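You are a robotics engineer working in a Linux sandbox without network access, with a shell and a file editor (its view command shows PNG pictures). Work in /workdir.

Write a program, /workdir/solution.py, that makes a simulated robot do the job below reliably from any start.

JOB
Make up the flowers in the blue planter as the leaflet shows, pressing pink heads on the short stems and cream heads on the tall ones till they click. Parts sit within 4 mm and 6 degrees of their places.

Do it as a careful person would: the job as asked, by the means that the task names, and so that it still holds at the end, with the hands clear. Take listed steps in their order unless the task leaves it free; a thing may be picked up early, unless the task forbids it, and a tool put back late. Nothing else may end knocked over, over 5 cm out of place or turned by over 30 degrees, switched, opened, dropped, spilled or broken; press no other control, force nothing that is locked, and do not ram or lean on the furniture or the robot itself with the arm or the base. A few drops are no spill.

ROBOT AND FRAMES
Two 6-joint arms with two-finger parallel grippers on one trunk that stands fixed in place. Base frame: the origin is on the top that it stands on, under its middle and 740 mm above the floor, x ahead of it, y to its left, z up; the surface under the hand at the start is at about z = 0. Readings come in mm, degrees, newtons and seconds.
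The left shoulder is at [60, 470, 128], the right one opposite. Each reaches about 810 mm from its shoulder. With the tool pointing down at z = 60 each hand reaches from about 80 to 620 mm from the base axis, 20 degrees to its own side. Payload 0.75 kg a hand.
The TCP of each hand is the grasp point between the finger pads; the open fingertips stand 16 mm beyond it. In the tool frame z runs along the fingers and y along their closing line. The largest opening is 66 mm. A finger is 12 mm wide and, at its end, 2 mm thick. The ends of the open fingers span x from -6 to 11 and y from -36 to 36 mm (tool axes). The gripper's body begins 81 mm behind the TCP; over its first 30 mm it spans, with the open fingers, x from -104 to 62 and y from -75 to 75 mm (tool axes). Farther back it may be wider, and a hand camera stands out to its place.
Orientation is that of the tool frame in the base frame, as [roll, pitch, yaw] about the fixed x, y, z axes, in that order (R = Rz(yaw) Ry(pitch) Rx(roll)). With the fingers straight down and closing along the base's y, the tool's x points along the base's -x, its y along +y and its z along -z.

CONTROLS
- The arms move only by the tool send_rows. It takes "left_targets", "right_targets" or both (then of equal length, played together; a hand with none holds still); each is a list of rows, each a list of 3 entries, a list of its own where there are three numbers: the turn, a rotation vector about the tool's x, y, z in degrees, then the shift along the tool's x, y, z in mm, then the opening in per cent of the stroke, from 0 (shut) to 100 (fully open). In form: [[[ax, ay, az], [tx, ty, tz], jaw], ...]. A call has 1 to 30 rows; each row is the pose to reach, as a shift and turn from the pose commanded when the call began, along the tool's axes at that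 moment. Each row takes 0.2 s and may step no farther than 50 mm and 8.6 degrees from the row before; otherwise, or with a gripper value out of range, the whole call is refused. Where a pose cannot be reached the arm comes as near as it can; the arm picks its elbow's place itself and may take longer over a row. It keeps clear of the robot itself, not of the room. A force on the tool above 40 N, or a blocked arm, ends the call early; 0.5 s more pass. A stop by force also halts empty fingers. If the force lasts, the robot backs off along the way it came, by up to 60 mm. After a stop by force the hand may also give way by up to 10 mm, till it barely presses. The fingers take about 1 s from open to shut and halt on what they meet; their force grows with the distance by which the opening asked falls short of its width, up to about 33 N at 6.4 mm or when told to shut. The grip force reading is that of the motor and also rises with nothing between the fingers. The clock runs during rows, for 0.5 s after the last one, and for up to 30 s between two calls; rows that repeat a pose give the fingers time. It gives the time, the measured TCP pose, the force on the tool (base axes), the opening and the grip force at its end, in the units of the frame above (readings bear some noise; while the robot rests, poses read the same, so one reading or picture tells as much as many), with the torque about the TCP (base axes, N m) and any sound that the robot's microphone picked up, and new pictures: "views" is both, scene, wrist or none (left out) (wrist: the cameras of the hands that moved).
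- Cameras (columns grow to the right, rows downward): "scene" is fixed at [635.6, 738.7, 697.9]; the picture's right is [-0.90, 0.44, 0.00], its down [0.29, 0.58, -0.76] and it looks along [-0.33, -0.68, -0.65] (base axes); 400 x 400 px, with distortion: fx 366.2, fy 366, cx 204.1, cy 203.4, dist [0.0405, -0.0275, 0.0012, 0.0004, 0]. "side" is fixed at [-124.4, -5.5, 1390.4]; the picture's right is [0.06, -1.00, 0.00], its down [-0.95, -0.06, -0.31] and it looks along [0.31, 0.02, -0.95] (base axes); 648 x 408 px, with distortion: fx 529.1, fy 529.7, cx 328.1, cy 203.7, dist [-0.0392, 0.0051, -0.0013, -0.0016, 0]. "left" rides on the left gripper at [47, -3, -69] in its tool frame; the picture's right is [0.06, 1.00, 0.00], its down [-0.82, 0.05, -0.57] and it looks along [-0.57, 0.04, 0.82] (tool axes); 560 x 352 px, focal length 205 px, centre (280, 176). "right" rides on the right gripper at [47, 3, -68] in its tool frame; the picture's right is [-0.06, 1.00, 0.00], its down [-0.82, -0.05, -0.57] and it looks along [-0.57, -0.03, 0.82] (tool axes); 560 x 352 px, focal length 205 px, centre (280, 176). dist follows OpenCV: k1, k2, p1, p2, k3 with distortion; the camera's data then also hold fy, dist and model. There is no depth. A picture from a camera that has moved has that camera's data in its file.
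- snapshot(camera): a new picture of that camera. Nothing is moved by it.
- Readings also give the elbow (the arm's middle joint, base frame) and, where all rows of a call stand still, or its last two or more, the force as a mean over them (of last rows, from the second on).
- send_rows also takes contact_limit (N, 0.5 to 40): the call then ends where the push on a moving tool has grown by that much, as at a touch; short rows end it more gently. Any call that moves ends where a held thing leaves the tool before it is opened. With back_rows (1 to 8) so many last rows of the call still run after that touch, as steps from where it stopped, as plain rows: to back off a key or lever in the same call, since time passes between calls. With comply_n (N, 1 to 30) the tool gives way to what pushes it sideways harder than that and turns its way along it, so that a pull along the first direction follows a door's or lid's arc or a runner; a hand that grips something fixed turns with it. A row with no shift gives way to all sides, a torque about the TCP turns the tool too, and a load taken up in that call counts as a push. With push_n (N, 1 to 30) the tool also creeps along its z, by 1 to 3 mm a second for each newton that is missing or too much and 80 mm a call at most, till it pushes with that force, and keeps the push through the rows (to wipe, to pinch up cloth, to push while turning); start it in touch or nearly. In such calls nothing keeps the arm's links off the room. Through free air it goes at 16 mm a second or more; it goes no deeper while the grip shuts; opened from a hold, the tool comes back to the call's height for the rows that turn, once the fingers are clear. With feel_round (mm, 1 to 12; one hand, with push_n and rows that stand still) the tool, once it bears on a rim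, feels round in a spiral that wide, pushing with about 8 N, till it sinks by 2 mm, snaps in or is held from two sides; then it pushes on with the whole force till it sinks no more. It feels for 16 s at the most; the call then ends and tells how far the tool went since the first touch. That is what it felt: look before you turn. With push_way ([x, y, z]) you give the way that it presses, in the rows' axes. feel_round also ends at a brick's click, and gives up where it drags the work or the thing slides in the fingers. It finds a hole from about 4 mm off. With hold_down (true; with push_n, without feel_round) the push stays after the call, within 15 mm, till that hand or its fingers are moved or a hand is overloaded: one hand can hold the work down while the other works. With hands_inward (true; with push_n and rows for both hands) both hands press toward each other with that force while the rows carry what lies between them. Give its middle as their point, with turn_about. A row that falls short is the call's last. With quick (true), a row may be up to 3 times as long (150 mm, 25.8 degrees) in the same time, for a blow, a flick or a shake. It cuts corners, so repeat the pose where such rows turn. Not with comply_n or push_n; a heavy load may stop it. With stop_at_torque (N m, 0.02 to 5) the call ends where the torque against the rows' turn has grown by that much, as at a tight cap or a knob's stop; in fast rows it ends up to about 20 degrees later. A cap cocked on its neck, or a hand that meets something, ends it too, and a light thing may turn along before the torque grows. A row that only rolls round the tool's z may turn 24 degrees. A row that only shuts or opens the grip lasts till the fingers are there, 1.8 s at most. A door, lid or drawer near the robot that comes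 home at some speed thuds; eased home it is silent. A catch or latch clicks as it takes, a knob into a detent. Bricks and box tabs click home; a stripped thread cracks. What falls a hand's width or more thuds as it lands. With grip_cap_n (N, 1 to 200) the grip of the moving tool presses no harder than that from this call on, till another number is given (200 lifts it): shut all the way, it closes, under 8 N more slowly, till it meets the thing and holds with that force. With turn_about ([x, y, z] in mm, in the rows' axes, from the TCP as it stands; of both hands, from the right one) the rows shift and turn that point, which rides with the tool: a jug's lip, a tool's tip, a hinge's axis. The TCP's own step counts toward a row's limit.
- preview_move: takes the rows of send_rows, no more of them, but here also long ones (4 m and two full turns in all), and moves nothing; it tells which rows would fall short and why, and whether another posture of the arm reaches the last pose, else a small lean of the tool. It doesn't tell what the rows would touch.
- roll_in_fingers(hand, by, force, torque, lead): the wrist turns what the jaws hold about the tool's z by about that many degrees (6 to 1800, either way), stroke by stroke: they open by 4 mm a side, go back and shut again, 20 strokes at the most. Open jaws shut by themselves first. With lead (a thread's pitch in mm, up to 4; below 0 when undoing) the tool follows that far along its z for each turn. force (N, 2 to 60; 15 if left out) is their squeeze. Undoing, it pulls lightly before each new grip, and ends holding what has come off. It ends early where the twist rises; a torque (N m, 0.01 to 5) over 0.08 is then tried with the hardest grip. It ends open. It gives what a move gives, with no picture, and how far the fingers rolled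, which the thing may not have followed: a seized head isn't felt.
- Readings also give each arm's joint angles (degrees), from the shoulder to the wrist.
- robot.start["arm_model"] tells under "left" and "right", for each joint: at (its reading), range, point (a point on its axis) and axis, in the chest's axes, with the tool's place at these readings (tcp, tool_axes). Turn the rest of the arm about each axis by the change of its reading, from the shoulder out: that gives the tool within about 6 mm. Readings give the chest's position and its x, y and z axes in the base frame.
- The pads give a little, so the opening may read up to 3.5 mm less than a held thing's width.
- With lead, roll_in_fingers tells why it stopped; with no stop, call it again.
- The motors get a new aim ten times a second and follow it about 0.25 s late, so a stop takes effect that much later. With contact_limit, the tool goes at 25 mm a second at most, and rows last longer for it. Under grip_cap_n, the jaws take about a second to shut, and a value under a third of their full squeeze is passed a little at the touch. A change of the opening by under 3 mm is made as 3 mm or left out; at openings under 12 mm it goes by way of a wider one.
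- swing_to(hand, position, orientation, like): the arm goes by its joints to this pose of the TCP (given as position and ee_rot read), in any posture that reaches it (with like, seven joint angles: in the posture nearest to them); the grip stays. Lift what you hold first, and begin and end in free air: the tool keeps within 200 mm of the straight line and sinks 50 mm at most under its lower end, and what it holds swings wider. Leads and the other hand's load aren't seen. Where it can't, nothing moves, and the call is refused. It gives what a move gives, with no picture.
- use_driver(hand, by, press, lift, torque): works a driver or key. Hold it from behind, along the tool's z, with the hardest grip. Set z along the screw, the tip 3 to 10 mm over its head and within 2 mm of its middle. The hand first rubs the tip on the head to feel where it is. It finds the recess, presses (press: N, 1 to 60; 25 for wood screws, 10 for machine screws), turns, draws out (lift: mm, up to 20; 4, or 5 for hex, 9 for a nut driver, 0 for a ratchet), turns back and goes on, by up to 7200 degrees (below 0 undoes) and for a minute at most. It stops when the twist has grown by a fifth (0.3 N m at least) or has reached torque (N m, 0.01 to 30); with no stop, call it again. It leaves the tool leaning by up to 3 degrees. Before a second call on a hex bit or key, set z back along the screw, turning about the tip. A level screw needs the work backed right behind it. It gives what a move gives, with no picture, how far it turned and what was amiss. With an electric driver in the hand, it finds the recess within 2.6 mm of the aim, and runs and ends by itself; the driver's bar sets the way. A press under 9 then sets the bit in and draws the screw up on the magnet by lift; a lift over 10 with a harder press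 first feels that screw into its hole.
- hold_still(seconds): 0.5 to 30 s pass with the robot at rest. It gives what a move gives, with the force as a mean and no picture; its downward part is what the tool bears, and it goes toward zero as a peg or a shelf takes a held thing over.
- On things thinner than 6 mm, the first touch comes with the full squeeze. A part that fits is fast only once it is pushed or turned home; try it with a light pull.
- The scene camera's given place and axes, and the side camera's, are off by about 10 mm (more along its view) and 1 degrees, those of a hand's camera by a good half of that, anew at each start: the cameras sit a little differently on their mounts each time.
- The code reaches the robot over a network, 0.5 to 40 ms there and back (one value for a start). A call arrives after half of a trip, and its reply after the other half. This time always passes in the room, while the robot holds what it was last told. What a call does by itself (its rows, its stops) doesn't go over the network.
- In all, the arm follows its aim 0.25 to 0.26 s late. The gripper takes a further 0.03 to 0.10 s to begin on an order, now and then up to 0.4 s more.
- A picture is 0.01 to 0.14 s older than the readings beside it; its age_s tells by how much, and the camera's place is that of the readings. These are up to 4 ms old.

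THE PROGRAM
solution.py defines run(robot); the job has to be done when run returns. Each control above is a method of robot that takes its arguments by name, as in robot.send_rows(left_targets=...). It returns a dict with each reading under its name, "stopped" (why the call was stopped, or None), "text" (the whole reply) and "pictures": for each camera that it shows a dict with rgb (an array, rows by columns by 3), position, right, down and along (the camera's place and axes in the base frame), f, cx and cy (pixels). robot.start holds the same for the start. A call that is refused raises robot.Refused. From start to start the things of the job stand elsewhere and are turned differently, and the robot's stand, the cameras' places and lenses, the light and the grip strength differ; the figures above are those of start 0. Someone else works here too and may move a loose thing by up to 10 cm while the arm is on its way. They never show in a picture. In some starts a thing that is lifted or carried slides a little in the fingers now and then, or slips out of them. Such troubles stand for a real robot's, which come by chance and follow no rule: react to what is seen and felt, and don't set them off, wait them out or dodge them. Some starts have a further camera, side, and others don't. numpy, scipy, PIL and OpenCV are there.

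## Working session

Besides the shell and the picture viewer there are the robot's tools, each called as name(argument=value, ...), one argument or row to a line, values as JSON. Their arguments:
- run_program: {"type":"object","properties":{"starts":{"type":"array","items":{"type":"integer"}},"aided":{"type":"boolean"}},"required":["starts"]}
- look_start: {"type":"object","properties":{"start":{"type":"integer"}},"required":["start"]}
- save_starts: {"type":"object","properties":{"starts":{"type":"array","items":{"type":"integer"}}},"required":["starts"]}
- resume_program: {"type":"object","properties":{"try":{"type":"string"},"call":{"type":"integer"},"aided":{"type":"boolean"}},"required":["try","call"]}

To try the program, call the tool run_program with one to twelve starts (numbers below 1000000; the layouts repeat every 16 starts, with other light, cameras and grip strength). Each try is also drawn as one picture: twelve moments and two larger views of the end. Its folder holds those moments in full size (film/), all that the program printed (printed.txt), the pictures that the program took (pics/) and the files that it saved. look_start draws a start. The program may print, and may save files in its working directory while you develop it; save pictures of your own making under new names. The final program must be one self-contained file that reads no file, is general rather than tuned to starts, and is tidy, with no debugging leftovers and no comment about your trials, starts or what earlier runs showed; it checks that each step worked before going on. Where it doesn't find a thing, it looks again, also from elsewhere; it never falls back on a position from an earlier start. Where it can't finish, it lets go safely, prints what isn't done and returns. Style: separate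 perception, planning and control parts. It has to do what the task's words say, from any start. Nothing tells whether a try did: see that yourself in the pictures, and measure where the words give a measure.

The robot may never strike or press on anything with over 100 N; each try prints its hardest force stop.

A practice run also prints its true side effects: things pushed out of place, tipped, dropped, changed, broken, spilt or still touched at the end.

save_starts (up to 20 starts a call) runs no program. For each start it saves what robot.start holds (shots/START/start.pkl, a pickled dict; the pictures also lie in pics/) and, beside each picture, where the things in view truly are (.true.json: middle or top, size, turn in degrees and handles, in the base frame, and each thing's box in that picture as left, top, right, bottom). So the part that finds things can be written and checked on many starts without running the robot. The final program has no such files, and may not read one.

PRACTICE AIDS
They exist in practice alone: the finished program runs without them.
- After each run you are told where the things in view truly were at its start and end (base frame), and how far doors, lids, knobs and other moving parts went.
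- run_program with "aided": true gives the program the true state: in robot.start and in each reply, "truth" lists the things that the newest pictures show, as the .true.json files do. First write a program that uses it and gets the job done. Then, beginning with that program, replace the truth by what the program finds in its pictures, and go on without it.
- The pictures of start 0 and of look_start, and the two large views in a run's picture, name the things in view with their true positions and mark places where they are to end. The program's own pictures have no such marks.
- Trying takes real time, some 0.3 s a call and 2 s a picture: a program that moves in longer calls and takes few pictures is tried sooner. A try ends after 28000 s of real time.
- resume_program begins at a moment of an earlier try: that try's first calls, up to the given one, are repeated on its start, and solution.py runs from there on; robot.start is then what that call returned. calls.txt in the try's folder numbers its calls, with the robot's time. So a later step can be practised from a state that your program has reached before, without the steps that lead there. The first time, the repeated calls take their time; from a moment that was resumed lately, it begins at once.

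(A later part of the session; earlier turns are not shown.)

```bash
cd /workdir && cat src/k_job.py
```

```text
from j_skills import *
# ======================================================================================
# The job, in the leaflet's order
# ======================================================================================

STEPS = [(kind, hole) for kind, holes in (
    ('block', [None]), ('sprig', [0, 2, 4, 6]), ('short stem', [1, 3, 5]), ('pink head', [1, 3, 5]),
    ('tall stem', [7, 8, 9, 10]), ('cream head', [7, 8, 9, 10])) for hole in holes]
MOST_SETBACKS, MOST_SETBACKS_IN_ALL = 10, 70
# Setbacks, and what pictures without the expected content may cause in the numerical work.
FAULTS = (Setback, ArithmeticError, LookupError, ValueError, cv2.error)
SEARCH_SPOTS = np.array([[x, y, 0] for x in (230, 500) for y in (0, 270, -270, 540)], float)


class Missing(Setback):
    """A part that is needed is not known to be anywhere."""

    def __init__(self, kind):
        super().__init__(f'no loose {kind} is in sight')
        self.kind = kind


class Job:
    def __init__(self, robot):
        self.rig = Rig(robot)
        self.skills = Skills(self.rig)
        self.done, self.within_reach, self.searched_in_vain, self.setbacks = {}, set(), [], 0

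    def loose(self, kind):
        return [thing for thing in self.rig.room.of_kind(kind) if not thing.fitted]

    def place_of(self, kind, hole, done):
        """Where a part belongs; None if what it goes into or onto is not among the steps done."""
        if kind == 'block':
            if not self.loose('planter'):
                raise Missing('planter')
            planter = self.loose('planter')[0]
            for block in self.loose('block'):
                planter.frame = laid_level(planter.frame, pose(planter.at(0), block.frame[:3, :3]))
            return Place(kind, planter, PLANTER_RIM * UP, PLANTER_RIM - PLANTER_FLOOR)
        if 'head' in kind:
            stem = done.get(('short stem' if kind == 'pink head' else 'tall stem', hole))
            return stem and Place(kind, stem, LENGTH[stem.kind] * UP, PEG_LENGTH)
        block = done.get(('block', None))
        return block and Place(kind, block, HOLES[hole] + BLOCK_SIZE[2] * UP, BLOCK_SIZE[2])

    def in_the_way(self, place):
        """Loose parts that lie in or on the planter, or on the block that is to go into it."""
        boxes = [Solid(box.frame @ pose(LENGTH[box.kind] * UP), [*size[:2] / 2, 14]) for box, size in
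                 [(place.base, PLANTER_SIZE - 6)] + [(block, BLOCK_SIZE - 6) for block in self.loose('block')]]
        boxes += [Solid(place.base.frame @ pose(25 * UP), BLOCK_SIZE / 2)]
        return [thing for thing in self.rig.room.things if thing.kind not in ('planter', 'block')
                and (clearance(boxes, thing.balls()[:, :3], 30) - thing.balls()[:, 3]).min() < 0]

    def hemmed_in(self):
        """Loose parts that would be much harder to take in their turn, when more stands in the planter."""
        planner, planned, hemmed = self.rig.planner, dict(self.done), []
        for kind, steps in itertools.groupby(STEPS, lambda step: step[0]):
            for step in steps:
                planned[step] = planned.get(step) or Thing(kind, self.place_of(*step, planned).frame)
            gone = [thing for earlier, _ in planned for thing in self.loose(earlier)]
            added = [part for part in planned.values() if part and not part.fitted]
            for thing in self.loose(kind):
                if thing not in self.within_reach:
                    later = planner.pick_cost(thing, gone, added)
                    if later > GOOD_COST / 2 and later > planner.pick_cost(thing) + 3:
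                        hemmed.append(thing)
                    else:
                        self.within_reach.add(thing)
        return hemmed

    def choose(self, things, goal):
        """The thing that gets to the goal best, and how."""
        planner, options = self.rig.planner, []
        picks = {thing: planner.all_picks(thing) for thing in things}
        for plan in [planner.transfer] * bool(goal) + [planner.best_transfer]:
            options += [(thing, plan(thing, goal, picks[thing])) for thing in things if picks[thing]]
            options = [option for option in options if option[1]]
            if any(transfer.cost < GOOD_COST + 3 for _, transfer in options):
                break
        return min(options, key=lambda option: option[1].cost, default=(None, None))

    @contextlib.contextmanager
    def trying(self, *motions):
        """Has the motions shunned from now on if they end in a setback."""
        try:
            yield
        except Setback:
            self.rig.planner.shun(*motions)
            raise

    def fetch(self, place):
        """Picks up a part for a place, or first one that has to be moved to a spare place."""
        urgent = self.in_the_way(place) if place.kind == 'block' else self.hemmed_in()
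        things = [thing for thing in urgent if thing.kind != place.kind] or urgent or self.loose(place.kind)
        if not things:
            raise Missing(place.kind)
        thing, transfer = self.choose(things, place.goal() if things[0].kind == place.kind else None)
        self.within_reach.update(things if thing is None else [thing])
        if thing is None:
            thing = things[self.rig.chance.integers(len(things))]
            raise Setback(f'no way to take a {thing.kind} was found', thing.middle)
        log('PICK', thing.kind, thing.middle.round(), transfer.pick.hand, round(transfer.pick.cost, 1), round(transfer.cost, 1), 'handover' * bool(transfer.handover), 'relay' * (not transfer.goal.fitted))  # dev
        with self.trying(transfer.pick):
            self.skills.pick(thing, transfer.pick)

    def bring(self, arm, place):
        """Takes the held part a step toward a place, or to the table if it isn't for that; gives it once fitted."""
        held, skills = arm.held, self.skills
        holding = Motion(arm.hand, Grip(held.kind, inverse(held.frame)), arm.opening, None, 0.0)
        goal = place.goal() if place and held.kind == place.kind else None
        transfer = self.rig.planner.best_transfer(held, goal, [holding])
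        if transfer is None:
            raise Setback(f'no way to go on with the {held.kind} was found')
        log('HOLD', held.kind, arm.hand, round(transfer.cost, 1), 'handover' * bool(transfer.handover), 'relay' * (not transfer.goal.fitted))  # dev
        with self.trying(*transfer.handover or [transfer.place]):
            if transfer.handover:
                skills.hand_over(*transfer.handover)
                return None
            if not transfer.goal.fitted:
                self.within_reach.add(skills.put_down(transfer.place))
                return None
            part = skills.fit(place, transfer.place)
        with contextlib.suppress(Setback):
            part.fitted = skills.check_fitted(part, self.rig.other(arm))
        if not part.fitted:
            self.rig.room.things.remove(part)
            raise Setback(f'the {part.kind} is not to be seen in its place', part.middle)
        return part

    def advance(self, place):
        """Takes the next step toward filling a place; gives the part once it is fitted."""
        for thing in self.loose(place.kind):
            if place.holds(thing) and 'head' not in place.kind:
                return place.settle(thing)
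        return self.bring(self.rig.holder, place) if self.rig.holder else self.fetch(place)

    def search(self, kind):
        """Looks for a part, first over all of the table, then from nearer by, spot by spot; false if in vain."""
        if self.searched_in_vain.count(kind) < 2:
            self.rig.survey()
            for spot in SEARCH_SPOTS:
                if not self.loose(kind):
                    self.rig.look_around(spot)
            self.searched_in_vain += [kind] * (not self.loose(kind))
        return bool(self.loose(kind))

    def recover(self, setback):
        """Looks again at where a setback happened; false if there is no use in going on."""
        rig = self.rig
        for arm in rig.arms.values():
            if not arm.held and arm.opening < 15:
                arm.grip(25)
        if isinstance(setback, Missing):
            return self.search(setback.kind)
        if setback.where is not None and not rig.look_around(setback.where):
            rig.survey()
        return True

    def fill(self, kind, hole):
        """Fits one part, trying again after setbacks; gives the part, or None if it has to give up."""
        self.rig.planner.shunned.clear()
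        most, trouble = min(self.setbacks + MOST_SETBACKS, MOST_SETBACKS_IN_ALL), None
        for _ in range(4 * MOST_SETBACKS):
            if self.setbacks >= most:
                break
            try:
                setback, trouble = trouble, None
                if setback and not self.recover(setback):
                    break
                place = self.place_of(kind, hole, self.done)
                part = place and self.advance(place)
                if part or not place:
                    return part
            except FAULTS as fault:
                print(f'{kind}: {fault}')
                log('SETBACK', fault if isinstance(fault, Setback) else 'CRASH ' + __import__('traceback').format_exc())  # dev
                self.setbacks, trouble = self.setbacks + 1, fault if isinstance(fault, Setback) else None
        return None

    def fill_all(self):
        for step in STEPS:
            if not self.done.get(step):
                log('STEP', *step, job=self)  # dev
                self.done[step] = self.fill(*step)

    def clear_hands(self):
        """Puts down what is still held, and parks both arms."""
        rig = self.rig
        for _ in range(4):
            if rig.holder:
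                with contextlib.suppress(*FAULTS):
                    self.bring(rig.holder, None)
        if rig.holder:
            with contextlib.suppress(Setback):
                self.skills.lower_and_release(rig.holder)
        for arm in 2 * list(rig.arms.values()):
            with contextlib.suppress(Setback):
                rig.park(arm)

    def inspect(self):
        """Looks at the arrangement from several sides, and forgets the parts that are seen not to be in it."""
        rig, block = self.rig, self.done.get(('block', None))
        if not block:
            return
        points = carry(block.frame, [[x, 0, z] for x in (-105, 105) for z in (60, 190)])
        views = rig.views_of(Sight(points, (330, 400, 480), (35, 25, 45), rig.room.arrangement()), 3)
        lost = []
        for step, part in self.done.items():
            verdicts = [shows_part(view, part, rig.screens([part])) for view in views if part]
            if not any(verdicts) and verdicts.count(False) > 1:
                lost.append(step)
        log('INSPECT', lost)  # dev
        for step in lost:
            print(f'{step[0]}: it is no longer to be seen in its place')
            rig.room.things.remove(self.done.pop(step))
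        if lost:
            rig.look_around(block.middle, 200)

    def report(self):
        """Prints what isn't done."""
        faults = []
        for kind, hole in STEPS:
            part, name = self.done.get((kind, hole)), kind if hole is None else f'{kind} at hole {hole + 1}'
            if not part or not part.home:
                faults.append(f'{name} ({"pressed on, but no click was heard" if part else "not fitted"})')
        print('Not done: ' + ', '.join(faults) if faults else 'The arrangement is made up.')

    def run(self):
        try:
            if self.rig.planner is None:
                self.rig.first_survey()
            self.fill_all()
            self.clear_hands()
            log('STEP', 'inspect', job=self)  # dev
            self.inspect()
            self.fill_all()
        except FAULTS as fault:
            print(f'Giving up: {fault}')
            log('CRASH', __import__('traceback').format_exc())  # dev
        if self.rig.planner:
            self.clear_hands()
        self.report()


def run(robot):
    Job(robot).run()
```

```bash
cd /workdir && cat src/j_skills.py
```

```text
from i_rig import *
# ======================================================================================
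# Control: handling the parts
# ======================================================================================

ROD_DEPTH = 25.0
# By family of parts: the ranges and slopes from which to watch one go in, and the spots to be seen round its seat.
WATCH = {'block': ((250, 300, 380, 480), (22, 32, 42), np.array([[x, 0, 5] for x in (-130, -60, 60, 130)])),
         'head': ((135, 165, 210, 280, 380), (10, 2, 20, 32), np.outer([-6, 0, 6, 14], UP)),
         **dict.fromkeys(('sprig', 'stem'), ((165, 200, 260, 340, 450), (33, 24, 45), np.outer([1, 12, 30, 55], UP)))}
# How well (mm) the seat has to be measured before a part is led in.
AIM_WITHIN = {'block': 1.3, 'sprig': 1.2, 'stem': 1.2, 'head': 0.7}


def backed(tool, by):
    return shifted(tool, -by * tool[:3, 2])


def has_slipped(held, grip):
    """Whether a held part sits so differently from a planned grip that the plan no longer holds."""
    slide = carry(inverse(held.frame), GRIP_POINT) - carry(grip.tool, GRIP_POINT)
    return abs(slide[2]) > 6 or held.axis @ grip.tool[2, :3] < np.cos(10 * DEG)


class Place:
    """Where a part belongs: on a base, at a seat given in the base's frame, sunk in by a depth."""

    def __init__(self, kind, base, seat, depth):
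        self.kind, self.base, self.seat, self.depth = kind, base, np.array(seat, float), depth

    @property
    def frame(self):
        return self.base.frame @ pose(self.seat - self.depth * UP)

    def goal(self):
        """A rod is let go part way in, and slides home by itself; the block had better not be turned round."""
        early = self.depth - ROD_DEPTH if self.base.kind == 'block' else 0
        return Goal(shifted(self.frame, early * UP) @ spins_for(self.kind), True,
                    np.array([0, 4]) if self.kind == 'block' else 0)

    def holds(self, part):
        """Whether a part is believed to be in this place."""
        return part.kind == self.kind and part.axis[2] > 0.99 and norm(part.at(0) - self.frame[:3, 3]) < 6

    def settle(self, part):
        """Takes it that a part is in this place."""
        part.frame = laid_level(self.frame, pose(self.frame[:3, 3], part.frame[:3, :3]))
        part.fitted = True
        return part


class Skills:
    """Picks parts up, hands them over, puts them down and fits them; a step that fails raises a setback."""

    def __init__(self, rig):
        self.rig = rig

    @property
    def room(self):
        return self.rig.room

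    @contextlib.contextmanager
    def way_out(self, arm, opening, tool=None):
        """After a setback at close quarters, a hand that holds nothing opens and goes back to a pose."""
        tool = arm.tool if tool is None else tool
        try:
            yield
        except Setback:
            if not arm.held:
                arm.grip(opening)
                arm.go_straight(tool, 8)
            raise

    def confirm(self, arm, thing, reach):
        """Refines where a loose thing is, by the camera of the hand that goes for it; a setback if it isn't there."""
        fit = fit_thing(thing, [arm.look()], reach, 1.0, self.rig.screens([thing]))
        log('confirm', thing.kind, round(fit.agreement, 2), len(fit.hits), fit.moved[:3], fit.moved[3:] / DEG)  # dev
        show('confirm', *[(view, fit.frame, fit) for view in fit.views])  # dev
        if fit.agreement < LEAST_AGREEMENT:
            raise Setback(f'the {thing.kind} is not where it was', thing.middle)
        thing.frame = fit.frame
        thing.settled()

    @staticmethod
    def close_on(arm, thing, grasp, where=None):
        """Moves in the last bit and shuts the fingers."""
        arm.creep(np.zeros(3), grasp[:3, 3], grasp[:3, 2])
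        if (grasp[:3, 3] - arm.tool[:3, 3]) @ grasp[:3, 2] > 4:
            raise Setback(f'the fingers did not get round the {thing.kind}', where)
        part = inverse(arm.tool) @ thing.frame
        arm.grip(0)
        least, most = HELD_WIDTH[family(thing.kind)]
        log('closed', arm.opening, arm.link.reply[arm.hand + '_finger_force'], between_pads(thing.kind, part)[:3, 3], between_pads(thing.kind, part)[:3, 2])  # dev
        if not least < arm.opening < most:
            raise Setback(f'the fingers did not shut on the {thing.kind}', where)
        arm.held = Thing(thing.kind, between_pads(thing.kind, part))

    def pick(self, thing, motion):
        rig, arm = self.rig, self.rig.arms[motion.hand]
        rig.park(rig.other(arm))
        rig.move(arm, motion.postures[0])
        self.confirm(arm, thing, 7)
        arm.grip(motion.opening)
        with self.way_out(arm, motion.opening):
            for back in (30, 9):
                motion = rig.planner.adjusted_pick(thing, motion)
                grasp = arm.model.tool(motion.postures[AT_PART])
                if motion.cost > WORST_COST or pose_gap(grasp, arm.tool)[1] > 35 * DEG:
                    raise Setback(f'the {thing.kind} lies otherwise than it seemed')
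                rig.slide(arm, backed(grasp, back), 8)
                self.confirm(arm, thing, 4)
            self.close_on(arm, thing, grasp, thing.middle)
            self.room.things.remove(thing)
            lifted = arm.go_straight(shifted(arm.tool, PICK_WAY[-1][1] * UP), 8)
            rig.check_hold(arm)
            if not lifted:
                self.let_go(arm)
                raise Setback(f'the {thing.kind} could not be lifted', thing.middle)

    def let_go(self, arm):
        """Opens the fingers; gives the part as it was let go."""
        part, arm.held = Thing(arm.held.kind, arm.tool @ arm.held.frame), None
        arm.grip(OPENING[family(part.kind)][1])
        self.room.things.append(part)
        return part

    @staticmethod
    def draw_back(arm):
        arm.go_straight(backed(arm.tool, PLACE_WAY[-1][0]), 8)

    def hand_over(self, give, take):
        rig = self.rig
        giver, taker = rig.arms[give.hand], rig.arms[take.hand]
        rig.park(taker)
        rig.move(giver, give.postures[-1])
        taker.grip(take.opening)
        rig.move(taker, take.postures[0])
        seen = Thing(giver.held.kind, giver.held.frame)
        with self.way_out(taker, take.opening):
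            for back in (30, 9):
                view = taker.look()
                rig.check_hold(giver)
                fit = find_held(seen, giver.hand, view, rig.screens((), [giver]), False)
                if fit is None:
                    raise Setback(f'the {seen.kind} is not to be seen in the fingers')
                log('handover', round(fit.agreement, 2), len(fit.hits), fit.moved[:3], fit.moved[3:] / DEG)  # dev
                show('handover', (view, giver.tool @ fit.frame, fit))  # dev
                seen.frame, giver.held.frame = fit.frame, between_pads(seen.kind, fit.frame)
                if has_slipped(giver.held, give.grip):
                    raise Setback(f'the {seen.kind} has slipped in the fingers')
                part = Thing(seen.kind, giver.tool @ fit.frame)
                grasps = part.frame @ spins_for(part.kind, 2) @ take.grip.tool
                grasp = min(grasps, key=lambda tool: pose_gap(tool, taker.tool)[1])
                rig.slide(taker, backed(grasp, back), 8)
            self.close_on(taker, part, grasp)
        giver.held = None
        giver.grip(give.opening)
        giver.go_straight(backed(giver.tool, HANDOVER_WAY[0][0]), 8)
        rig.check_hold(taker)
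        rig.park(giver)

    def put_down(self, motion):
        """Sets the held part down on the table; gives the part."""
        rig, arm = self.rig, self.rig.arms[motion.hand]
        rig.park(rig.other(arm))
        rig.move(arm, motion.postures[0])
        down = arm.model.tool(motion.postures[AT_PART])
        with self.way_out(arm, motion.opening):
            rig.slide(arm, shifted(down, 12 * UP), 8)
        arm.creep(np.zeros(3), down[:3, 3] - 2 * UP, -UP, 2.0, 4.0)
        part = self.let_go(arm).settled()
        self.draw_back(arm)
        return part

    def lower_and_release(self, arm):
        """Lets the held part down where the hand is, for want of a better way to be rid of it."""
        start, (centres, radii) = arm.tool, arm.model.balls(arm.q, arm.opening, arm.load)
        arm.go_straight(shifted(start, -(centres[:, 2] - radii - 4).min() * UP), 5, contact_limit=15)
        self.let_go(arm)
        arm.go_straight(start, 8)

    def fit(self, place, motion):
        """Brings the held part to its place and fits it there; gives the part."""
        rig, arm = self.rig, self.rig.arms[motion.hand]
        watcher = rig.other(arm)
        rig.park(watcher)
        rig.move(arm, motion.postures[0])
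        level, home = arm.tool[2, 3], True
        try:
            gauge = self.line_up(arm, watcher, place, motion.grip)
            if place.kind == 'block':
                self.seat_block(arm, place, gauge)
            elif 'head' in place.kind:
                home = self.press_head(arm, watcher, place, gauge)
            else:
                self.insert_rod(arm, gauge)
        except Setback:
            if arm.held:
                arm.go_straight(shifted(arm.tool, max(level - arm.tool[2, 3], 0) * UP), 6)
            else:
                arm.grip(motion.opening)
                self.draw_back(arm)
            raise
        part = place.settle(self.let_go(arm))
        part.home = home
        self.draw_back(arm)
        return part

    def measure(self, arm, watcher, place, gauge):
        """Takes a picture into the gauge; gives which of 'part' and 'base' it failed to show."""
        view, screens = watcher.look(), self.rig.screens([place.base], [arm])
        self.rig.check_hold(arm)
        part = find_held(gauge.part, arm.hand, view, screens + gauge.base.solids(), True)
        held = Thing(place.kind, arm.tool @ (part or gauge.part).frame)
        base = find_base(gauge.base, place.seat, view, screens + held.solids())
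        log('gauge', *[fit and (round(fit.agreement, 2), len(fit.hits), round(fit.end_seen(end), 2)) for fit, end in ((part, 0), (base, place.seat[2]))])  # dev
        show('gauge', (view, held.frame, part or Fit(SHAPES[place.kind], held.frame, [], [1] * 6)), (view, (base or gauge.base).frame, base or Fit(SHAPES[place.base.kind], held.frame, [], [1] * 6)))  # dev
        if part and base:
            gauge.add(view.eye, part, base)
            arm.held.frame = between_pads(place.kind, part.frame)
        return [name for name, fit in (('part', part), ('base', base)) if not fit]

    def line_up(self, arm, watcher, place, grip):
        """Brings the part's foot just above its seat, watched from two sides by the other hand's camera."""
        rig, gauge, unseen = self.rig, Gauge(arm.held, place.base, place.seat), []
        ranges, slopes, spots = WATCH[family(place.kind)]
        seat, spots = carry(place.base.frame, place.seat), carry(place.base.frame, place.seat + spots)
        green = [solid for thing in self.room.things if thing is not place.base
                 and family(thing.kind) in ('sprig', 'stem') for solid in thing.solids()]
        sight = Sight(spots, ranges, slopes, [place.base], green * (place.kind != 'block'))
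        if place.kind == 'block':
            sight.used.append(carry(place.base.frame, 300 * EX))
        for _ in range(5):
            first = gauge.last is None
            sight.points = np.vstack([spots] + [carry(arm.tool, arm.held.at(5))] * first)
            if not rig.turn_to(watcher, sight):
                break
            eye, missing = carry(watcher.tool, watcher.model.mount[:3, 3]), self.measure(arm, watcher, place, gauge)
            if missing:
                unseen += missing
                sight.useless.append(eye)
                if first and unseen.count('base') > 1:
                    break
                continue
            sight.used = [eye] + sight.used * (not first)
            if has_slipped(arm.held, grip):
                raise Setback(f'the {place.kind} has slipped in the fingers')
            if first:
                rig.slide(arm, gauge.over_seat(arm.tool, 24), 8)
                rig.slide(arm, gauge.over_seat(arm.tool, 14), 5)
                if 'head' in place.kind:
                    self.measure(arm, watcher, place, gauge)
            elif gauge.spread < AIM_WITHIN[family(place.kind)]:
                break
        if gauge.last is None and 'base' in unseen:
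            raise Setback(f'the {place.base.kind} is not where it was', seat)
        if gauge.spread > 2 * AIM_WITHIN[family(place.kind)]:
            raise Setback(f'the {place.kind} and its place cannot be seen well')
        drift = (carry(gauge.base.frame, place.seat) - seat) * [0.4, 0.4, 0]
        self.room.move_arrangement(place.base, shifted(place.base.frame, drift))
        rig.slide(arm, gauge.over_seat(arm.tool, 10), 4)
        return gauge

    def find_opening(self, arm, gauge, depth, resistance):
        """Lowers the foot so far into its seat; where it lands on the rim, feels round for the opening."""
        arm.creep(gauge.foot, gauge.goal + 2.5 * UP, -UP, 2.5)
        arm.creep(gauge.foot, gauge.goal - depth * UP, -UP, 1.5, resistance)
        if gauge.depth(arm.tool) < depth - 2:
            log('feeling at', gauge.depth(arm.tool), gauge.goal - carry(arm.tool, gauge.foot))  # dev
            above = gauge.goal + (1.5 - gauge.depth(arm.tool)) * UP
            self.rig.slide(arm, shifted(arm.tool, above + 3 * UP - carry(arm.tool, gauge.foot)), 2)
            arm.creep(gauge.foot, above, -UP, 1.5, resistance)
            arm.push_down(5, feel_round=5)
        self.rig.check_hold(arm)

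    def sink(self, arm, gauge, depth, least):
        """Lowers a part that has entered its seat straight down to a depth, of which it has to reach the least."""
        to_go = depth - gauge.depth(arm.tool)
        if to_go < -4:
            self.rig.slide(arm, shifted(arm.tool, -to_go * UP), 5)
        elif gauge.depth(arm.tool) > 3.5:
            arm.creep(gauge.foot, carry(arm.tool, gauge.foot) - to_go * UP, -UP, 4.5, 8.0)
        log('depth', gauge.depth(arm.tool))  # dev
        self.rig.check_hold(arm)
        if gauge.depth(arm.tool) < least:
            raise Setback(f'the {arm.held.kind} did not go into its place')

    def seat_block(self, arm, place, gauge):
        self.find_opening(arm, gauge, 8, 6.0)
        self.sink(arm, gauge, place.depth + 3, place.depth - 4)

    def insert_rod(self, arm, gauge):
        self.find_opening(arm, gauge, 5, 4.0)
        self.sink(arm, gauge, ROD_DEPTH, ROD_DEPTH - 6)

    def press(self, arm, gauge, least):
        """Presses the head ever harder; true at its click. Gives up if it is held up above the least depth."""
        link, free = self.rig.link, arm.force[2]
        clicks = link.clicks
        arm.creep(gauge.foot, gauge.goal - 2.5 * UP, -UP, 1.2, 4.0)
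        for _ in range(18):
            log('      press', round(arm.force[2] - free, 1), round(gauge.depth(arm.tool), 1))  # dev
            if link.clicks > clicks or arm.force[2] - free > 9 and gauge.depth(arm.tool) < least:
                break
            if not arm.lean(-(4 if arm.force[2] < 34 else 14) * UP):
                break
        return link.clicks > clicks

    def press_head(self, arm, watcher, place, gauge):
        """Presses the head onto its stem; true if it clicked, false if it is on but did not."""
        arm.creep(gauge.foot, gauge.goal + 4.5 * UP, -UP, 2.0)
        self.measure(arm, watcher, place, gauge)
        clicked = self.press(arm, gauge, 1.6)
        if not clicked:
            before = gauge.depth(arm.tool)
            arm.relax()
            if gauge.depth(arm.tool) > before + 1.5:
                clicked = self.press(arm, gauge, 1.6)
        if not clicked:
            arm.relax()
            self.rig.slide(arm, shifted(arm.tool, (gauge.depth(arm.tool) + 14) * UP), 4)
            # Unless the stem's tip shows in its place again, the stem has come up with the head.
            if self.measure(arm, watcher, place, gauge) == ['base']:
                clicked = self.press(arm, gauge, -np.inf)
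        entered = clicked or gauge.depth(arm.tool) > 3
        arm.relax()
        if not entered:
            self.rig.check_hold(arm)
            raise Setback(f'the {place.kind} missed its stem')
        return clicked

    def check_fitted(self, part, watcher):
        """Looks whether a part sits in its place, from a second side if the first doesn't bear that out."""
        rig = self.rig
        screens = rig.screens([part], [rig.other(watcher)])
        view = watcher.look()
        verdicts = [shows_part(view, part, screens)]
        spot = part.at(min(60, LENGTH[part.kind] / 2 + 15))
        sight = Sight(spot[None], (200, 260, 340, 450), (30, 15, 45), [part])
        sight.useless.append(view.eye)
        if not verdicts[0] and rig.turn_to(watcher, sight):
            verdicts.append(shows_part(watcher.look(), part, screens))
        return any(verdicts) or False not in verdicts
```

```bash
cd /workdir && cat src/g_plan.py
```

```text
from f_room import *
# ======================================================================================
# Planning
# ======================================================================================

PARK = np.array([15, -30, 100, 0, 90, 0]) * DEG
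GOOD_COST, WORST_COST = 9.0, 40.0
# Finger openings on the way to a part (usual, and where room is tight), and the range that is read round it.
OPENING = {'block': (66, 66), 'sprig': (32, 22), 'stem': (30, 20), 'head': (64, 52)}
HELD_WIDTH = {'block': (53, 62), 'sprig': (2, 9), 'stem': (2, 9), 'head': (35, 46)}
# The stations of a motion, as (back along the fingers, up) from the pose in which the part is gripped.
PICK_WAY = ((70, 0), (30, 0), (0, 0), (0, 25), (0, 60))
PLACE_WAY = ((0, 70), (0, 35), (0, 0), (20, 0), (50, 0))
HANDOVER_WAY = ((60, 0), (0, 0))
AT_PART = 2


def mirrored(hand, q):
    """A posture of the left arm, as the same posture of either arm."""
    return q * (SIDE[hand] ** np.array([1, 0, 0, 1, 0, 1]))


def squeeze(gap, least, wanted):
    """A cost that is nothing at the wanted gap, 2 at the least one, and rises steeply below that."""
    share = np.maximum(wanted - gap, 0) / (wanted - least)
    return 2 * share ** 2 + 60 * np.maximum(share - 1, 0)


def posture_cost(q):
    """Postures near a joint's end, with a straight wrist or with a long reach are hard to steer."""
    to_limit = np.minimum(q - JOINT_LOW, JOINT_HIGH - q).min(-1)
    reach = np.sin(q[..., 1] + 0.2) + np.sin(q[..., 1] + q[..., 2])
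    return squeeze(to_limit, 2 * DEG, 14 * DEG) + squeeze(np.abs(q[..., 4]), 10 * DEG, 30 * DEG) + (reach / 1.8) ** 4


def travel_cost(a, b):
    return norm((a - b) * [1, 1, 1, 0.6, 0.6, 0.4])


class Grip:
    """A way to hold a part: the tool's pose in the part's frame, and what speaks against holding and fitting so."""

    def __init__(self, kind, tool, hold_cost=0.0):
        tilt = np.arccos(np.clip(-tool[2, 2], -1, 1)) / DEG
        self.tool, self.hold_cost = tool, hold_cost
        self.fit_cost = {'block': (tilt / 25) ** 2, 'head': (tilt / 40) ** 3}.get(family(kind), (tilt / 85) ** 2)


def fouls_part(kind, tool):
    """Whether a hand that grips a part would touch it with its palm, or a sprig's leaves with its fingers."""
    solids = Thing(kind, inverse(tool)).solids()
    fingers = finger_balls(STEM_RADIUS * 2)
    return ((clearance(solids, PALM[:, :3], 70) - PALM[:, 3]).min() < 12
            or kind == 'sprig' and (clearance(solids[1:], fingers[:, :3], 30) - fingers[:, 3]).min() < 0)


@functools.cache
def grips_for(kind, fine=False):
    """Grips by their height on the part, the fingers' angle to it, and how far beyond the TCP it lies."""
    heights, tilts, depths = {'block': ([44], (0, 30), [12]), 'head': ([BOWL_HEIGHT], (0, 180), [4, 10]),
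                              'sprig': ([52, 46, 38, 30, 22, 14] if fine else [46, 16], (25, 165), [4, 10]),
                              'stem': ([LENGTH[kind] - 22, 62], (20, 160), [4, 12])}[family(kind)]
    grips = []
    for height, tilt, depth, roll in itertools.product(heights, range(tilts[0], tilts[1] + 1, 10 if fine else 15),
                                                       depths, (0, np.pi)):
        axes = tool_axes(0, tilt * DEG, roll)
        grips.append(Grip(kind, pose(height * UP - axes @ [PAD_MIDDLE, 0, depth], axes), 1.5 * (depth > depths[0])))
    return [grip for grip in grips if not fouls_part(kind, grip.tool)]


def spins_for(kind, step=15):
    """The turns about its own axis that leave a part as it was."""
    return pose(rotation=axis_turn(2, np.arange(0, 360, 180 if kind == 'block' else step) * DEG))


def stations(tools, way):
    back, up = np.transpose(way)
    return pose(tools[..., None, :3, 3] - back[:, None] * tools[..., None, :3, 2] + up[:, None] * UP,
                tools[..., None, :3, :3])


class Motion:
    """An arm's postures at the stations of a way, with the grip that they are for."""

    def __init__(self, hand, grip, opening, postures, cost):
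        self.hand, self.grip, self.opening, self.postures, self.cost = hand, grip, opening, postures, cost


def cheapest(options):
    return min(options, key=lambda option: option.cost, default=None)


class Space:
    """The room as one arm has to mind it."""

    def __init__(self, model, room, solids, shunned):
        self.model, self.room, self.solids, self.shunned = model, room, solids, shunned
        self.body = room.TRUNK[:3] + [Solid(pose(shoulder(model.hand) * [1, 1, 0] + 70 * UP), [0, 0, 70], 88)]

    def gaps(self, q, opening, load=NO_LOAD):
        """The centres of the arm's balls, and their gaps to what is solid and to the clutter."""
        centres, radii = self.model.balls(q, opening, load)
        hard, soft = np.minimum(centres[..., 2], 90), clearance([self.room.clutter], centres, 90)
        for part, horizon in ((np.s_[:FINGER_BALLS], 50), (np.s_[FINGER_BALLS:HAND_BALLS], 85),
                              (np.s_[HAND_BALLS:ARM_BALLS], 90), (np.s_[ARM_BALLS:], 60)):
            hard[..., part] = np.minimum(hard[..., part], clearance(self.solids, centres[..., part, :], horizon))
        upper_arm = centres[..., ARM_BALLS - len(UPPER_ARM):ARM_BALLS:2, :]
        to_own_arm = norm(centres[..., FINGER_BALLS:HAND_BALLS, None, :] - upper_arm[..., None, :, :]).min(-1) - 60
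        hard[..., FINGER_BALLS:HAND_BALLS] = np.minimum(hard[..., FINGER_BALLS:HAND_BALLS], to_own_arm)
        hard -= radii
        # The robot keeps its hand off its body by its own readings; that limit needs little margin.
        as_read = carry(forward(self.model.hand, q), np.vstack([finger_balls(opening), PALM])[:, :3])
        to_body = clearance(self.body, as_read, 80) - radii[:HAND_BALLS] - 13
        hard[..., :HAND_BALLS] = np.minimum(hard[..., :HAND_BALLS], 2.5 * to_body)
        return centres, hard, soft - radii

    def costs(self, tools, opening, now=None, keep_off=0.0, haste=0.4):
        """Postures and costs for runs of tool poses (..., station, 4, 4), each with the better bend of the wrist."""
        q = np.stack([self.model.joints(tools, flip) for flip in (False, True)], -3)
        cost = posture_cost(q).max(-1) + 99 * (np.abs(np.diff(q, axis=-2)).max((-1, -2), initial=0) > 40 * DEG)
        if now is not None:
            cost += travel_cost(q[..., 0, :], now) * haste
        for bad in self.shunned:
            alike = (np.abs((tools * bad)[..., :3, 1:3].sum(-2)) > np.cos(20 * DEG)).all(-1)
            cost += 3 * (alike & (norm(tools[..., :3, 3] - bad[:3, 3]) < 30)).any(-1)[..., None]
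        cost = np.nan_to_num(cost + [0, 0.3], nan=np.inf)
        q = np.where((cost[..., 1] < cost[..., 0])[..., None, None], q[..., 1, :, :], q[..., 0, :, :])
        cost = np.where(np.isnan(q).any((-1, -2)), np.inf, cost.min(-1))
        fingertips = carry(tools, [[PAD_MIDDLE, y * opening / 2, 14] for y in (-1, 1)])
        palm_ends = carry(tools, [[0, -60, -90], [0, 60, -90], [-92, 3, -120], [50, 0, -84]])
        cost[(fingertips[..., 2].min((-1, -2)) < -3) | (palm_ends[..., 2].min((-1, -2)) < 8)] = np.inf
        open_runs = np.argwhere(cost < WORST_COST)
        for batch in np.array_split(open_runs, len(open_runs) // 200 + 1):
            at = tuple(batch.T)
            _, hard, soft = self.gaps(q[at], opening)
            hard, soft = hard.min(-2) - keep_off, soft.min(-2) - keep_off
            cost[at] += (squeeze(hard[:, :FINGER_BALLS].min(1), 0.5, 9)
                         + np.minimum(squeeze(soft[:, :FINGER_BALLS].min(1), -6, 6), 4 + 9 * keep_off)
                         + squeeze(np.minimum(hard, soft)[:, FINGER_BALLS:].min(1), 4, 32))
        return q, cost

    def motions(self, frames, grips, way, opening, now=None, haste=0.4, shut=None, frame_costs=0.0):
        """For each grip, the best motion with the part in one of the frames; the fingers may have to shut so far."""
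        tools = frames @ np.array([grip.tool for grip in grips])[:, None]
        q, cost = self.costs(stations(tools, way), opening, now, 0.0, haste)
        cost += frame_costs
        if shut is not None:
            swept, at = np.vstack([finger_balls(shut), finger_balls((shut + opening) / 2)]), cost < WORST_COST
            gaps = clearance(self.solids, carry(tools[at], swept[:, :3]), 30) - swept[:, 3]
            cost[at] += squeeze(gaps.min(1), 0, 5)
        return [Motion(self.model.hand, grips[g], opening, q[g, k], cost[g, k]) for g, k in enumerate(cost.argmin(1))]

    def waypoints(self, start, goal, chance):
        """Postures that may help to get from start to goal: raised ones, the parked one, and blends."""
        points = [start, goal]
        for q in (start, goal):
            lifted = stations(self.model.tool(q), [(0, 35), (0, 80), (0, 150), (40, 20), (60, 80)])
            points += [near for near in self.model.joints(lifted, q[4] < 0) if np.abs(near - q).max() < 1.2]
            points += [q + angle * DEG * np.array([0, -1, 0.4, 0, 0.6 * np.cos(q[3]), 0]) for angle in (10, 22, 40)]
            points += [np.r_[q[0], PARK[1:3], q[3:]], np.r_[q[0], PARK[1:5], q[5]]]
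        points = np.array(points)
        a, b = points[chance.integers(len(points), size=(2, 90))]
        blends = a + chance.random((90, 1)) * (b - a) + chance.normal(size=(90, 6)) * np.linspace(0, 0.4, 90)[:, None]
        points = np.vstack([points, blends])
        return points[np.all((points > JOINT_LOW) & (points < JOINT_HIGH), 1) | (np.arange(len(points)) < 2)]

    def route(self, start, goal, opening, load=NO_LOAD, upright=None):
        """The corners of a free way; upright is a direction in the tool frame that has to keep pointing up."""
        ends = self.gaps(np.array([start, goal]), opening, load)

        def free(q, margin):
            centres, hard, soft = self.gaps(q, opening, load)
            gain = margin / 120 * norm(centres[:, None] - ends[0]) - 1.5
            good = np.all([(gap >= np.minimum(margin, (at_ends + gain).min(1))).all(1)
                           for gap, at_ends in ((hard, ends[1]), (soft, ends[2]))], 0)
            return good if upright is None else good & ((self.model.tool(q)[:, :3, :3] @ upright)[:, 2] > 0.93)

        for seed, margin in enumerate((30, 30, 18, 8)):
            points = self.waypoints(start, goal, np.random.default_rng(seed))
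            points = points[free(points, margin) | (np.arange(len(points)) < 2)]
            lengths, checked = travel_cost(points[:, None], points) + 0.2, set()
            while len(checked) < 150:
                far, onward = dijkstra(lengths, indices=1, return_predecessors=True)
                if np.isinf(far[0]):
                    break
                way = [0]
                while way[-1] != 1:
                    way.append(onward[way[-1]])
                legs = [leg for leg in zip(way, way[1:]) if leg not in checked]
                if not legs:
                    return list(points[way[1:]])
                for a, b in legs:
                    checked.add((a, b))
                    count = 3 + int(travel_cost(points[a], points[b]) / (1.7 * DEG))
                    if not free(np.linspace(points[a], points[b], count), margin).all():
                        lengths[a, b] = lengths[b, a] = 0
                        break
        return None


class Goal:
    """Where a part is to be let go: frames, each with a cost; fitted tells that it goes into or onto another."""

    def __init__(self, frames, fitted, costs=0.0):
        self.frames, self.fitted, self.costs = frames, fitted, costs


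class Transfer:
    """How a part gets from where it is to a goal: a pick, perhaps a handover (give, take), and a placing."""

    def __init__(self, goal, pick, place, handover=None):
        self.goal, self.pick, self.place, self.handover = goal, pick, place, handover
        self.cost = pick.cost + place.cost + (sum(motion.cost for motion in handover) / 2 + 4 if handover else 0)


class Sight:
    """Points to be looked at, from one of some ranges and slopes (degrees), the first ones preferred.

    A new view should cross those from the used eyes, differ from the useless ones, and not have the backdrop
    (solids) behind the points. The things in skip hide nothing.
    """

    def __init__(self, points, ranges, slopes, skip=(), backdrop=()):
        self.points, self.ranges, self.slopes, self.skip, self.backdrop = points, ranges, slopes, skip, backdrop
        self.used, self.useless = [], []


def hand_gap_cost(kind, first, seconds):
    """How near two hands come that hold a part with these tool poses."""
    balls = np.vstack([finger_balls(OPENING[family(kind)][0]), finger_balls(HELD_WIDTH[family(kind)][0])] + [PALM])
    fingers, costs = 2 * FINGER_BALLS, []
    for second in seconds:
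        gaps = cdist(carry(first, balls[:, :3]), carry(second, balls[:, :3])) - balls[:, 3] - balls[:, 3:]
        costs.append(squeeze(gaps[:fingers, :fingers].min(), 3, 12) + squeeze(gaps[fingers:, fingers:].min(), 15, 55)
                     + squeeze(min(gaps[fingers:, :fingers].min(), gaps[:fingers, fingers:].min()), 8, 30))
    return np.array(costs)


class Planner:
    """Chooses hands, grips and postures."""

    def __init__(self, models, room):
        self.models, self.room, self.shunned = models, room, []

    def shun(self, *motions):
        """Makes later plans keep away from tool poses in which something has gone wrong."""
        for motion in motions:
            self.shunned.append((motion.hand, self.models[motion.hand].tool(motion.postures[:AT_PART + 1][-1])))

    def space(self, hand, skip=(), other_arm=None):
        """other_arm gives the other arm's solids; left out, that arm is parked."""
        if other_arm is None:
            other_arm = self.models[OTHER[hand]].solids(mirrored(OTHER[hand], PARK), 40)
        return Space(self.models[hand], self.room, self.room.solids(skip) + other_arm,
                     [tool for its_hand, tool in self.shunned if its_hand == hand])

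    @staticmethod
    def spun(thing, step):
        """The frames in which a loose thing may be taken to lie."""
        frame = thing.frame if thing.kind == 'block' else upright_frame(thing.at(0), thing.axis)
        return frame @ spins_for(thing.kind, step)

    def picks(self, hand, thing, fine):
        kind = family(thing.kind)
        motions = self.space(hand, [thing]).motions(self.spun(thing, 7.5 if fine else 15), grips_for(thing.kind, fine),
                                                    PICK_WAY, OPENING[kind][fine], shut=HELD_WIDTH[kind][0])
        for motion in motions:
            motion.cost += motion.grip.hold_cost + fine
        return motions

    def adjusted_pick(self, thing, pick):
        """The pick that is most like an earlier one, for the thing as it is now seen to lie."""
        space = self.space(pick.hand, [thing])
        space.shunned = []
        return space.motions(self.spun(thing, 2), [pick.grip], PICK_WAY, pick.opening, pick.postures[0], 8,
                             HELD_WIDTH[family(thing.kind)][0])[0]

    def all_picks(self, thing):
        """Both hands' ways to pick a thing up; they are sought more finely where none is good."""
        picks = []
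        for fine in (False, True):
            if not any(pick.cost < GOOD_COST / 2 for pick in picks):
                picks += [pick for hand in SIDE for pick in self.picks(hand, thing, fine)]
        return [pick for pick in picks if pick.cost < WORST_COST]

    def pick_cost(self, thing, gone=(), added=()):
        """What the best pick of a thing costs, with some things taken out of the room and others added."""
        present = self.room.things
        self.room.things = [other for other in present if other not in gone] + list(added)
        try:
            return min((pick.cost for pick in self.all_picks(thing)), default=WORST_COST)
        finally:
            self.room.things = present

    def places(self, hand, thing, goal, grips):
        motions = self.space(hand, [thing]).motions(goal.frames, grips, PLACE_WAY, OPENING[family(thing.kind)][1],
                                                    frame_costs=goal.costs)
        for motion in motions:
            motion.cost += motion.grip.fit_cost * goal.fitted
        return motions

    def handover(self, thing, goal, picks, places):
        """The best transfer by one of these picks, a handover in the air, and one of these placings."""
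        kind, skip, spins, pairs = thing.kind, [thing], spins_for(thing.kind, 30), []
        for pick, place in itertools.product(picks, places):
            costs = hand_gap_cost(kind, pick.grip.tool, spins @ place.grip.tool) + place.grip.hold_cost
            pairs += [(pick.cost + place.cost + costs[k], costs[k], pick, place, spins[k]) for k in costs.argsort()[:2]]
        chance = np.random.default_rng(0)
        middles = chance.uniform([200, -260, 150], [430, 260, 340], (700, 3))
        frames = pose(middles, Rotation.random(700, chance).as_matrix()) @ pose(-LENGTH[kind] / 2 * UP)
        load = Thing(kind, np.eye(4)).balls()
        load_cost = squeeze(clearance(self.room.solids(skip), carry(frames, load[:, :3]), 70).min(1), 40, 70)
        opening, best = OPENING[family(kind)][0], None
        for total, gap_cost, pick, place, spin in sorted(pairs, key=lambda pair: pair[0])[:6]:
            if total > (best.cost - 4 if best else WORST_COST):
                break
            (q_give, give_cost), (q_take, take_cost) = (
                self.space(motion.hand, skip, []).costs(stations(frames @ tool, HANDOVER_WAY), opening, None, 15)
                for motion, tool in ((pick, pick.grip.tool), (place, spin @ place.grip.tool)))
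            cost = give_cost + take_cost + load_cost + frames[:, 2, 3] / 300
            for k in cost.argsort()[:20]:
                giver = self.models[pick.hand].solids(q_give[k, -1], opening)
                centres, radii = self.models[place.hand].balls(q_take[k, -1], opening)
                if cost[k] < WORST_COST and min((clearance(giver, centres, 99) - radii)[HAND_BALLS:].min(),
                                                (clearance(giver[2:], centres, 99) - radii).min()) > 40:
                    both = (Motion(pick.hand, pick.grip, opening, q_give[k], cost[k]),
                            Motion(place.hand, place.grip, opening, q_take[k], 2 * gap_cost))
                    best = cheapest([Transfer(goal, pick, place, both)] + [best] * (best is not None))
                    break
        return best

    def transfer(self, thing, goal, picks):
        """The best way to bring a thing to a goal by one of the picks; None if there is none."""
        picks = sorted(picks, key=lambda pick: pick.cost)
        options = []
        for hand in SIDE:
            own = [pick for pick in picks if pick.hand == hand]
            if own:
                places = self.places(hand, thing, goal, [pick.grip for pick in own])
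                options += [Transfer(goal, pick, place) for pick, place in zip(own, places)]
        if thing.kind != 'block' and not any(option.cost < picks[0].cost + 6 for option in options):
            for hand in sorted({OTHER[pick.hand] for pick in picks}):
                places = self.places(hand, thing, goal, grips_for(thing.kind))
                options.append(self.handover(thing, goal, [pick for pick in picks if pick.hand != hand][:24],
                                             sorted(places, key=lambda place: place.cost + place.grip.hold_cost)[:8]))
        return cheapest(option for option in options if option and option.cost < WORST_COST)

    def spare_places(self, thing, near):
        """Goals on bare table, clear of everything else, the roomiest near a point first."""
        spots = lattice([140, -420, 0], [520, 420, 0], 30.0).reshape(-1, 3)
        if family(thing.kind) == 'head':
            lies = [pose()]
        elif thing.kind == 'block':
            lies = pose(rotation=axis_turn(2, np.arange(0, 180, 30) * DEG))
        else:
            lift = 24 if thing.kind == 'sprig' else 6
            lies = [upright_frame(lift * UP - way * LENGTH[thing.kind] / 2, way)
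                    for way in heading(np.arange(8) * 45 * DEG)]
        frames = (pose(spots)[:, None] @ np.array(lies)).reshape(-1, 4, 4)
        balls = Thing(thing.kind, np.eye(4)).balls()
        solids = self.room.solids([thing]) + [self.room.clutter]
        solids += [Solid(planter.frame, PLANTER_SIZE / 2, 40) for planter in self.room.of_kind('planter')]
        gaps = (clearance(solids, carry(frames, balls[:, :3]), 90) - balls[:, 3]).min(1)
        cost = squeeze(gaps, 12, 60) + norm(frames[:, :2, 3] - near[:2]) / 250
        while cost.min() < 5:
            frame = frames[cost.argmin()]
            yield Goal(frame @ spins_for(thing.kind), False)
            cost[cost.argmin()] = np.inf
            cost += 1.5 * np.exp(-(norm(frames[:, :3, 3] - frame[:3, 3]) / 100) ** 2)

    def relay(self, thing, goal, picks):
        """A transfer to a spare place from which the thing can go on to the goal, if one is given."""
        best, was = None, thing.frame
        for spare in itertools.islice(self.spare_places(thing, np.array([300.0, 0])), 5):
            first = self.transfer(thing, spare, picks)
            thing.frame = spare.frames[0]
            second = first and goal and self.transfer(thing, goal, self.all_picks(thing))
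            thing.frame = was
            if first and (second or not goal):
                first.cost += (second.cost if second else 0) + 5
                best = cheapest([first] + [best] * (best is not None))
                if best.cost < cheapest(picks).cost + 12:
                    break
        return best

    def best_transfer(self, thing, goal, picks):
        """Straight to the goal where that goes well, else by way of a spare place."""
        best = self.transfer(thing, goal, picks) if goal and picks else None
        if picks and (best is None or best.cost > cheapest(picks).cost + 12):
            best = cheapest(option for option in (best, self.relay(thing, goal, picks)) if option)
        return best

    def viewpoints(self, hand, sight, screens, other_arm, now):
        """Postures from which a hand's camera has this sight, the best first."""
        target, model = sight.points.mean(0), self.models[hand]
        far, slope, side, roll, off = (grid.ravel() for grid in np.meshgrid(
            sight.ranges, sight.slopes, np.arange(0, 360, 15), np.arange(0, 360, 60), [13, 28]))
        looks = tool_axes(side * DEG, (90 - slope) * DEG, roll * DEG)
        eyes, axes = target - far[:, None] * looks[..., 2], looks @ axis_turn(1, off * DEG)
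        tools = pose(eyes - axes @ model.mount[:3, 3], axes)
        cost = 2.5 * far / sight.ranges[0] + np.abs(slope - sight.slopes[0]) / 20
        for eye in sight.used:
            apart = norm(np.cross(unit((eye - target) * [1, 1, 0.5]), unit((eyes - target) * [1, 1, 0.5])))
            cost += 2 / (0.05 + apart ** 2)
        for eye in sight.useless:
            cost += 8 * np.exp(-(norm(unit(eye - target) - unit(eyes - target)) / (20 * DEG)) ** 2)
        spots, which = np.unique(eyes.round(1), axis=0, return_inverse=True)
        x, y, z = np.moveaxis((sight.points - eyes[:, None]) @ axes, -1, 0)
        down, aside = np.arctan2(-x, z) / DEG, np.abs(y) / np.hypot(x, z)
        past_fingers = (down > 0) & (down < 60) & (aside < np.where(down < 23, 0.9, 0.25))
        cost += 12 * (1 - (in_sight(spots[:, None], sight.points, screens, 2.5)[which] & past_fingers).mean(1))
        if sight.backdrop:
            behind = in_sight(2 * sight.points - spots[:, None], sight.points, sight.backdrop, 2.5)
            cost += 4 * (1 - behind.mean(1))[which]
        q, more = self.space(hand, (), other_arm).costs(tools[:, None], FULL_OPENING, now, 22)
        cost += np.where(more < GOOD_COST, more, np.inf)
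        return [q[k, 0] for k in cost.argsort()[:16:4] if np.isfinite(cost[k])]
```

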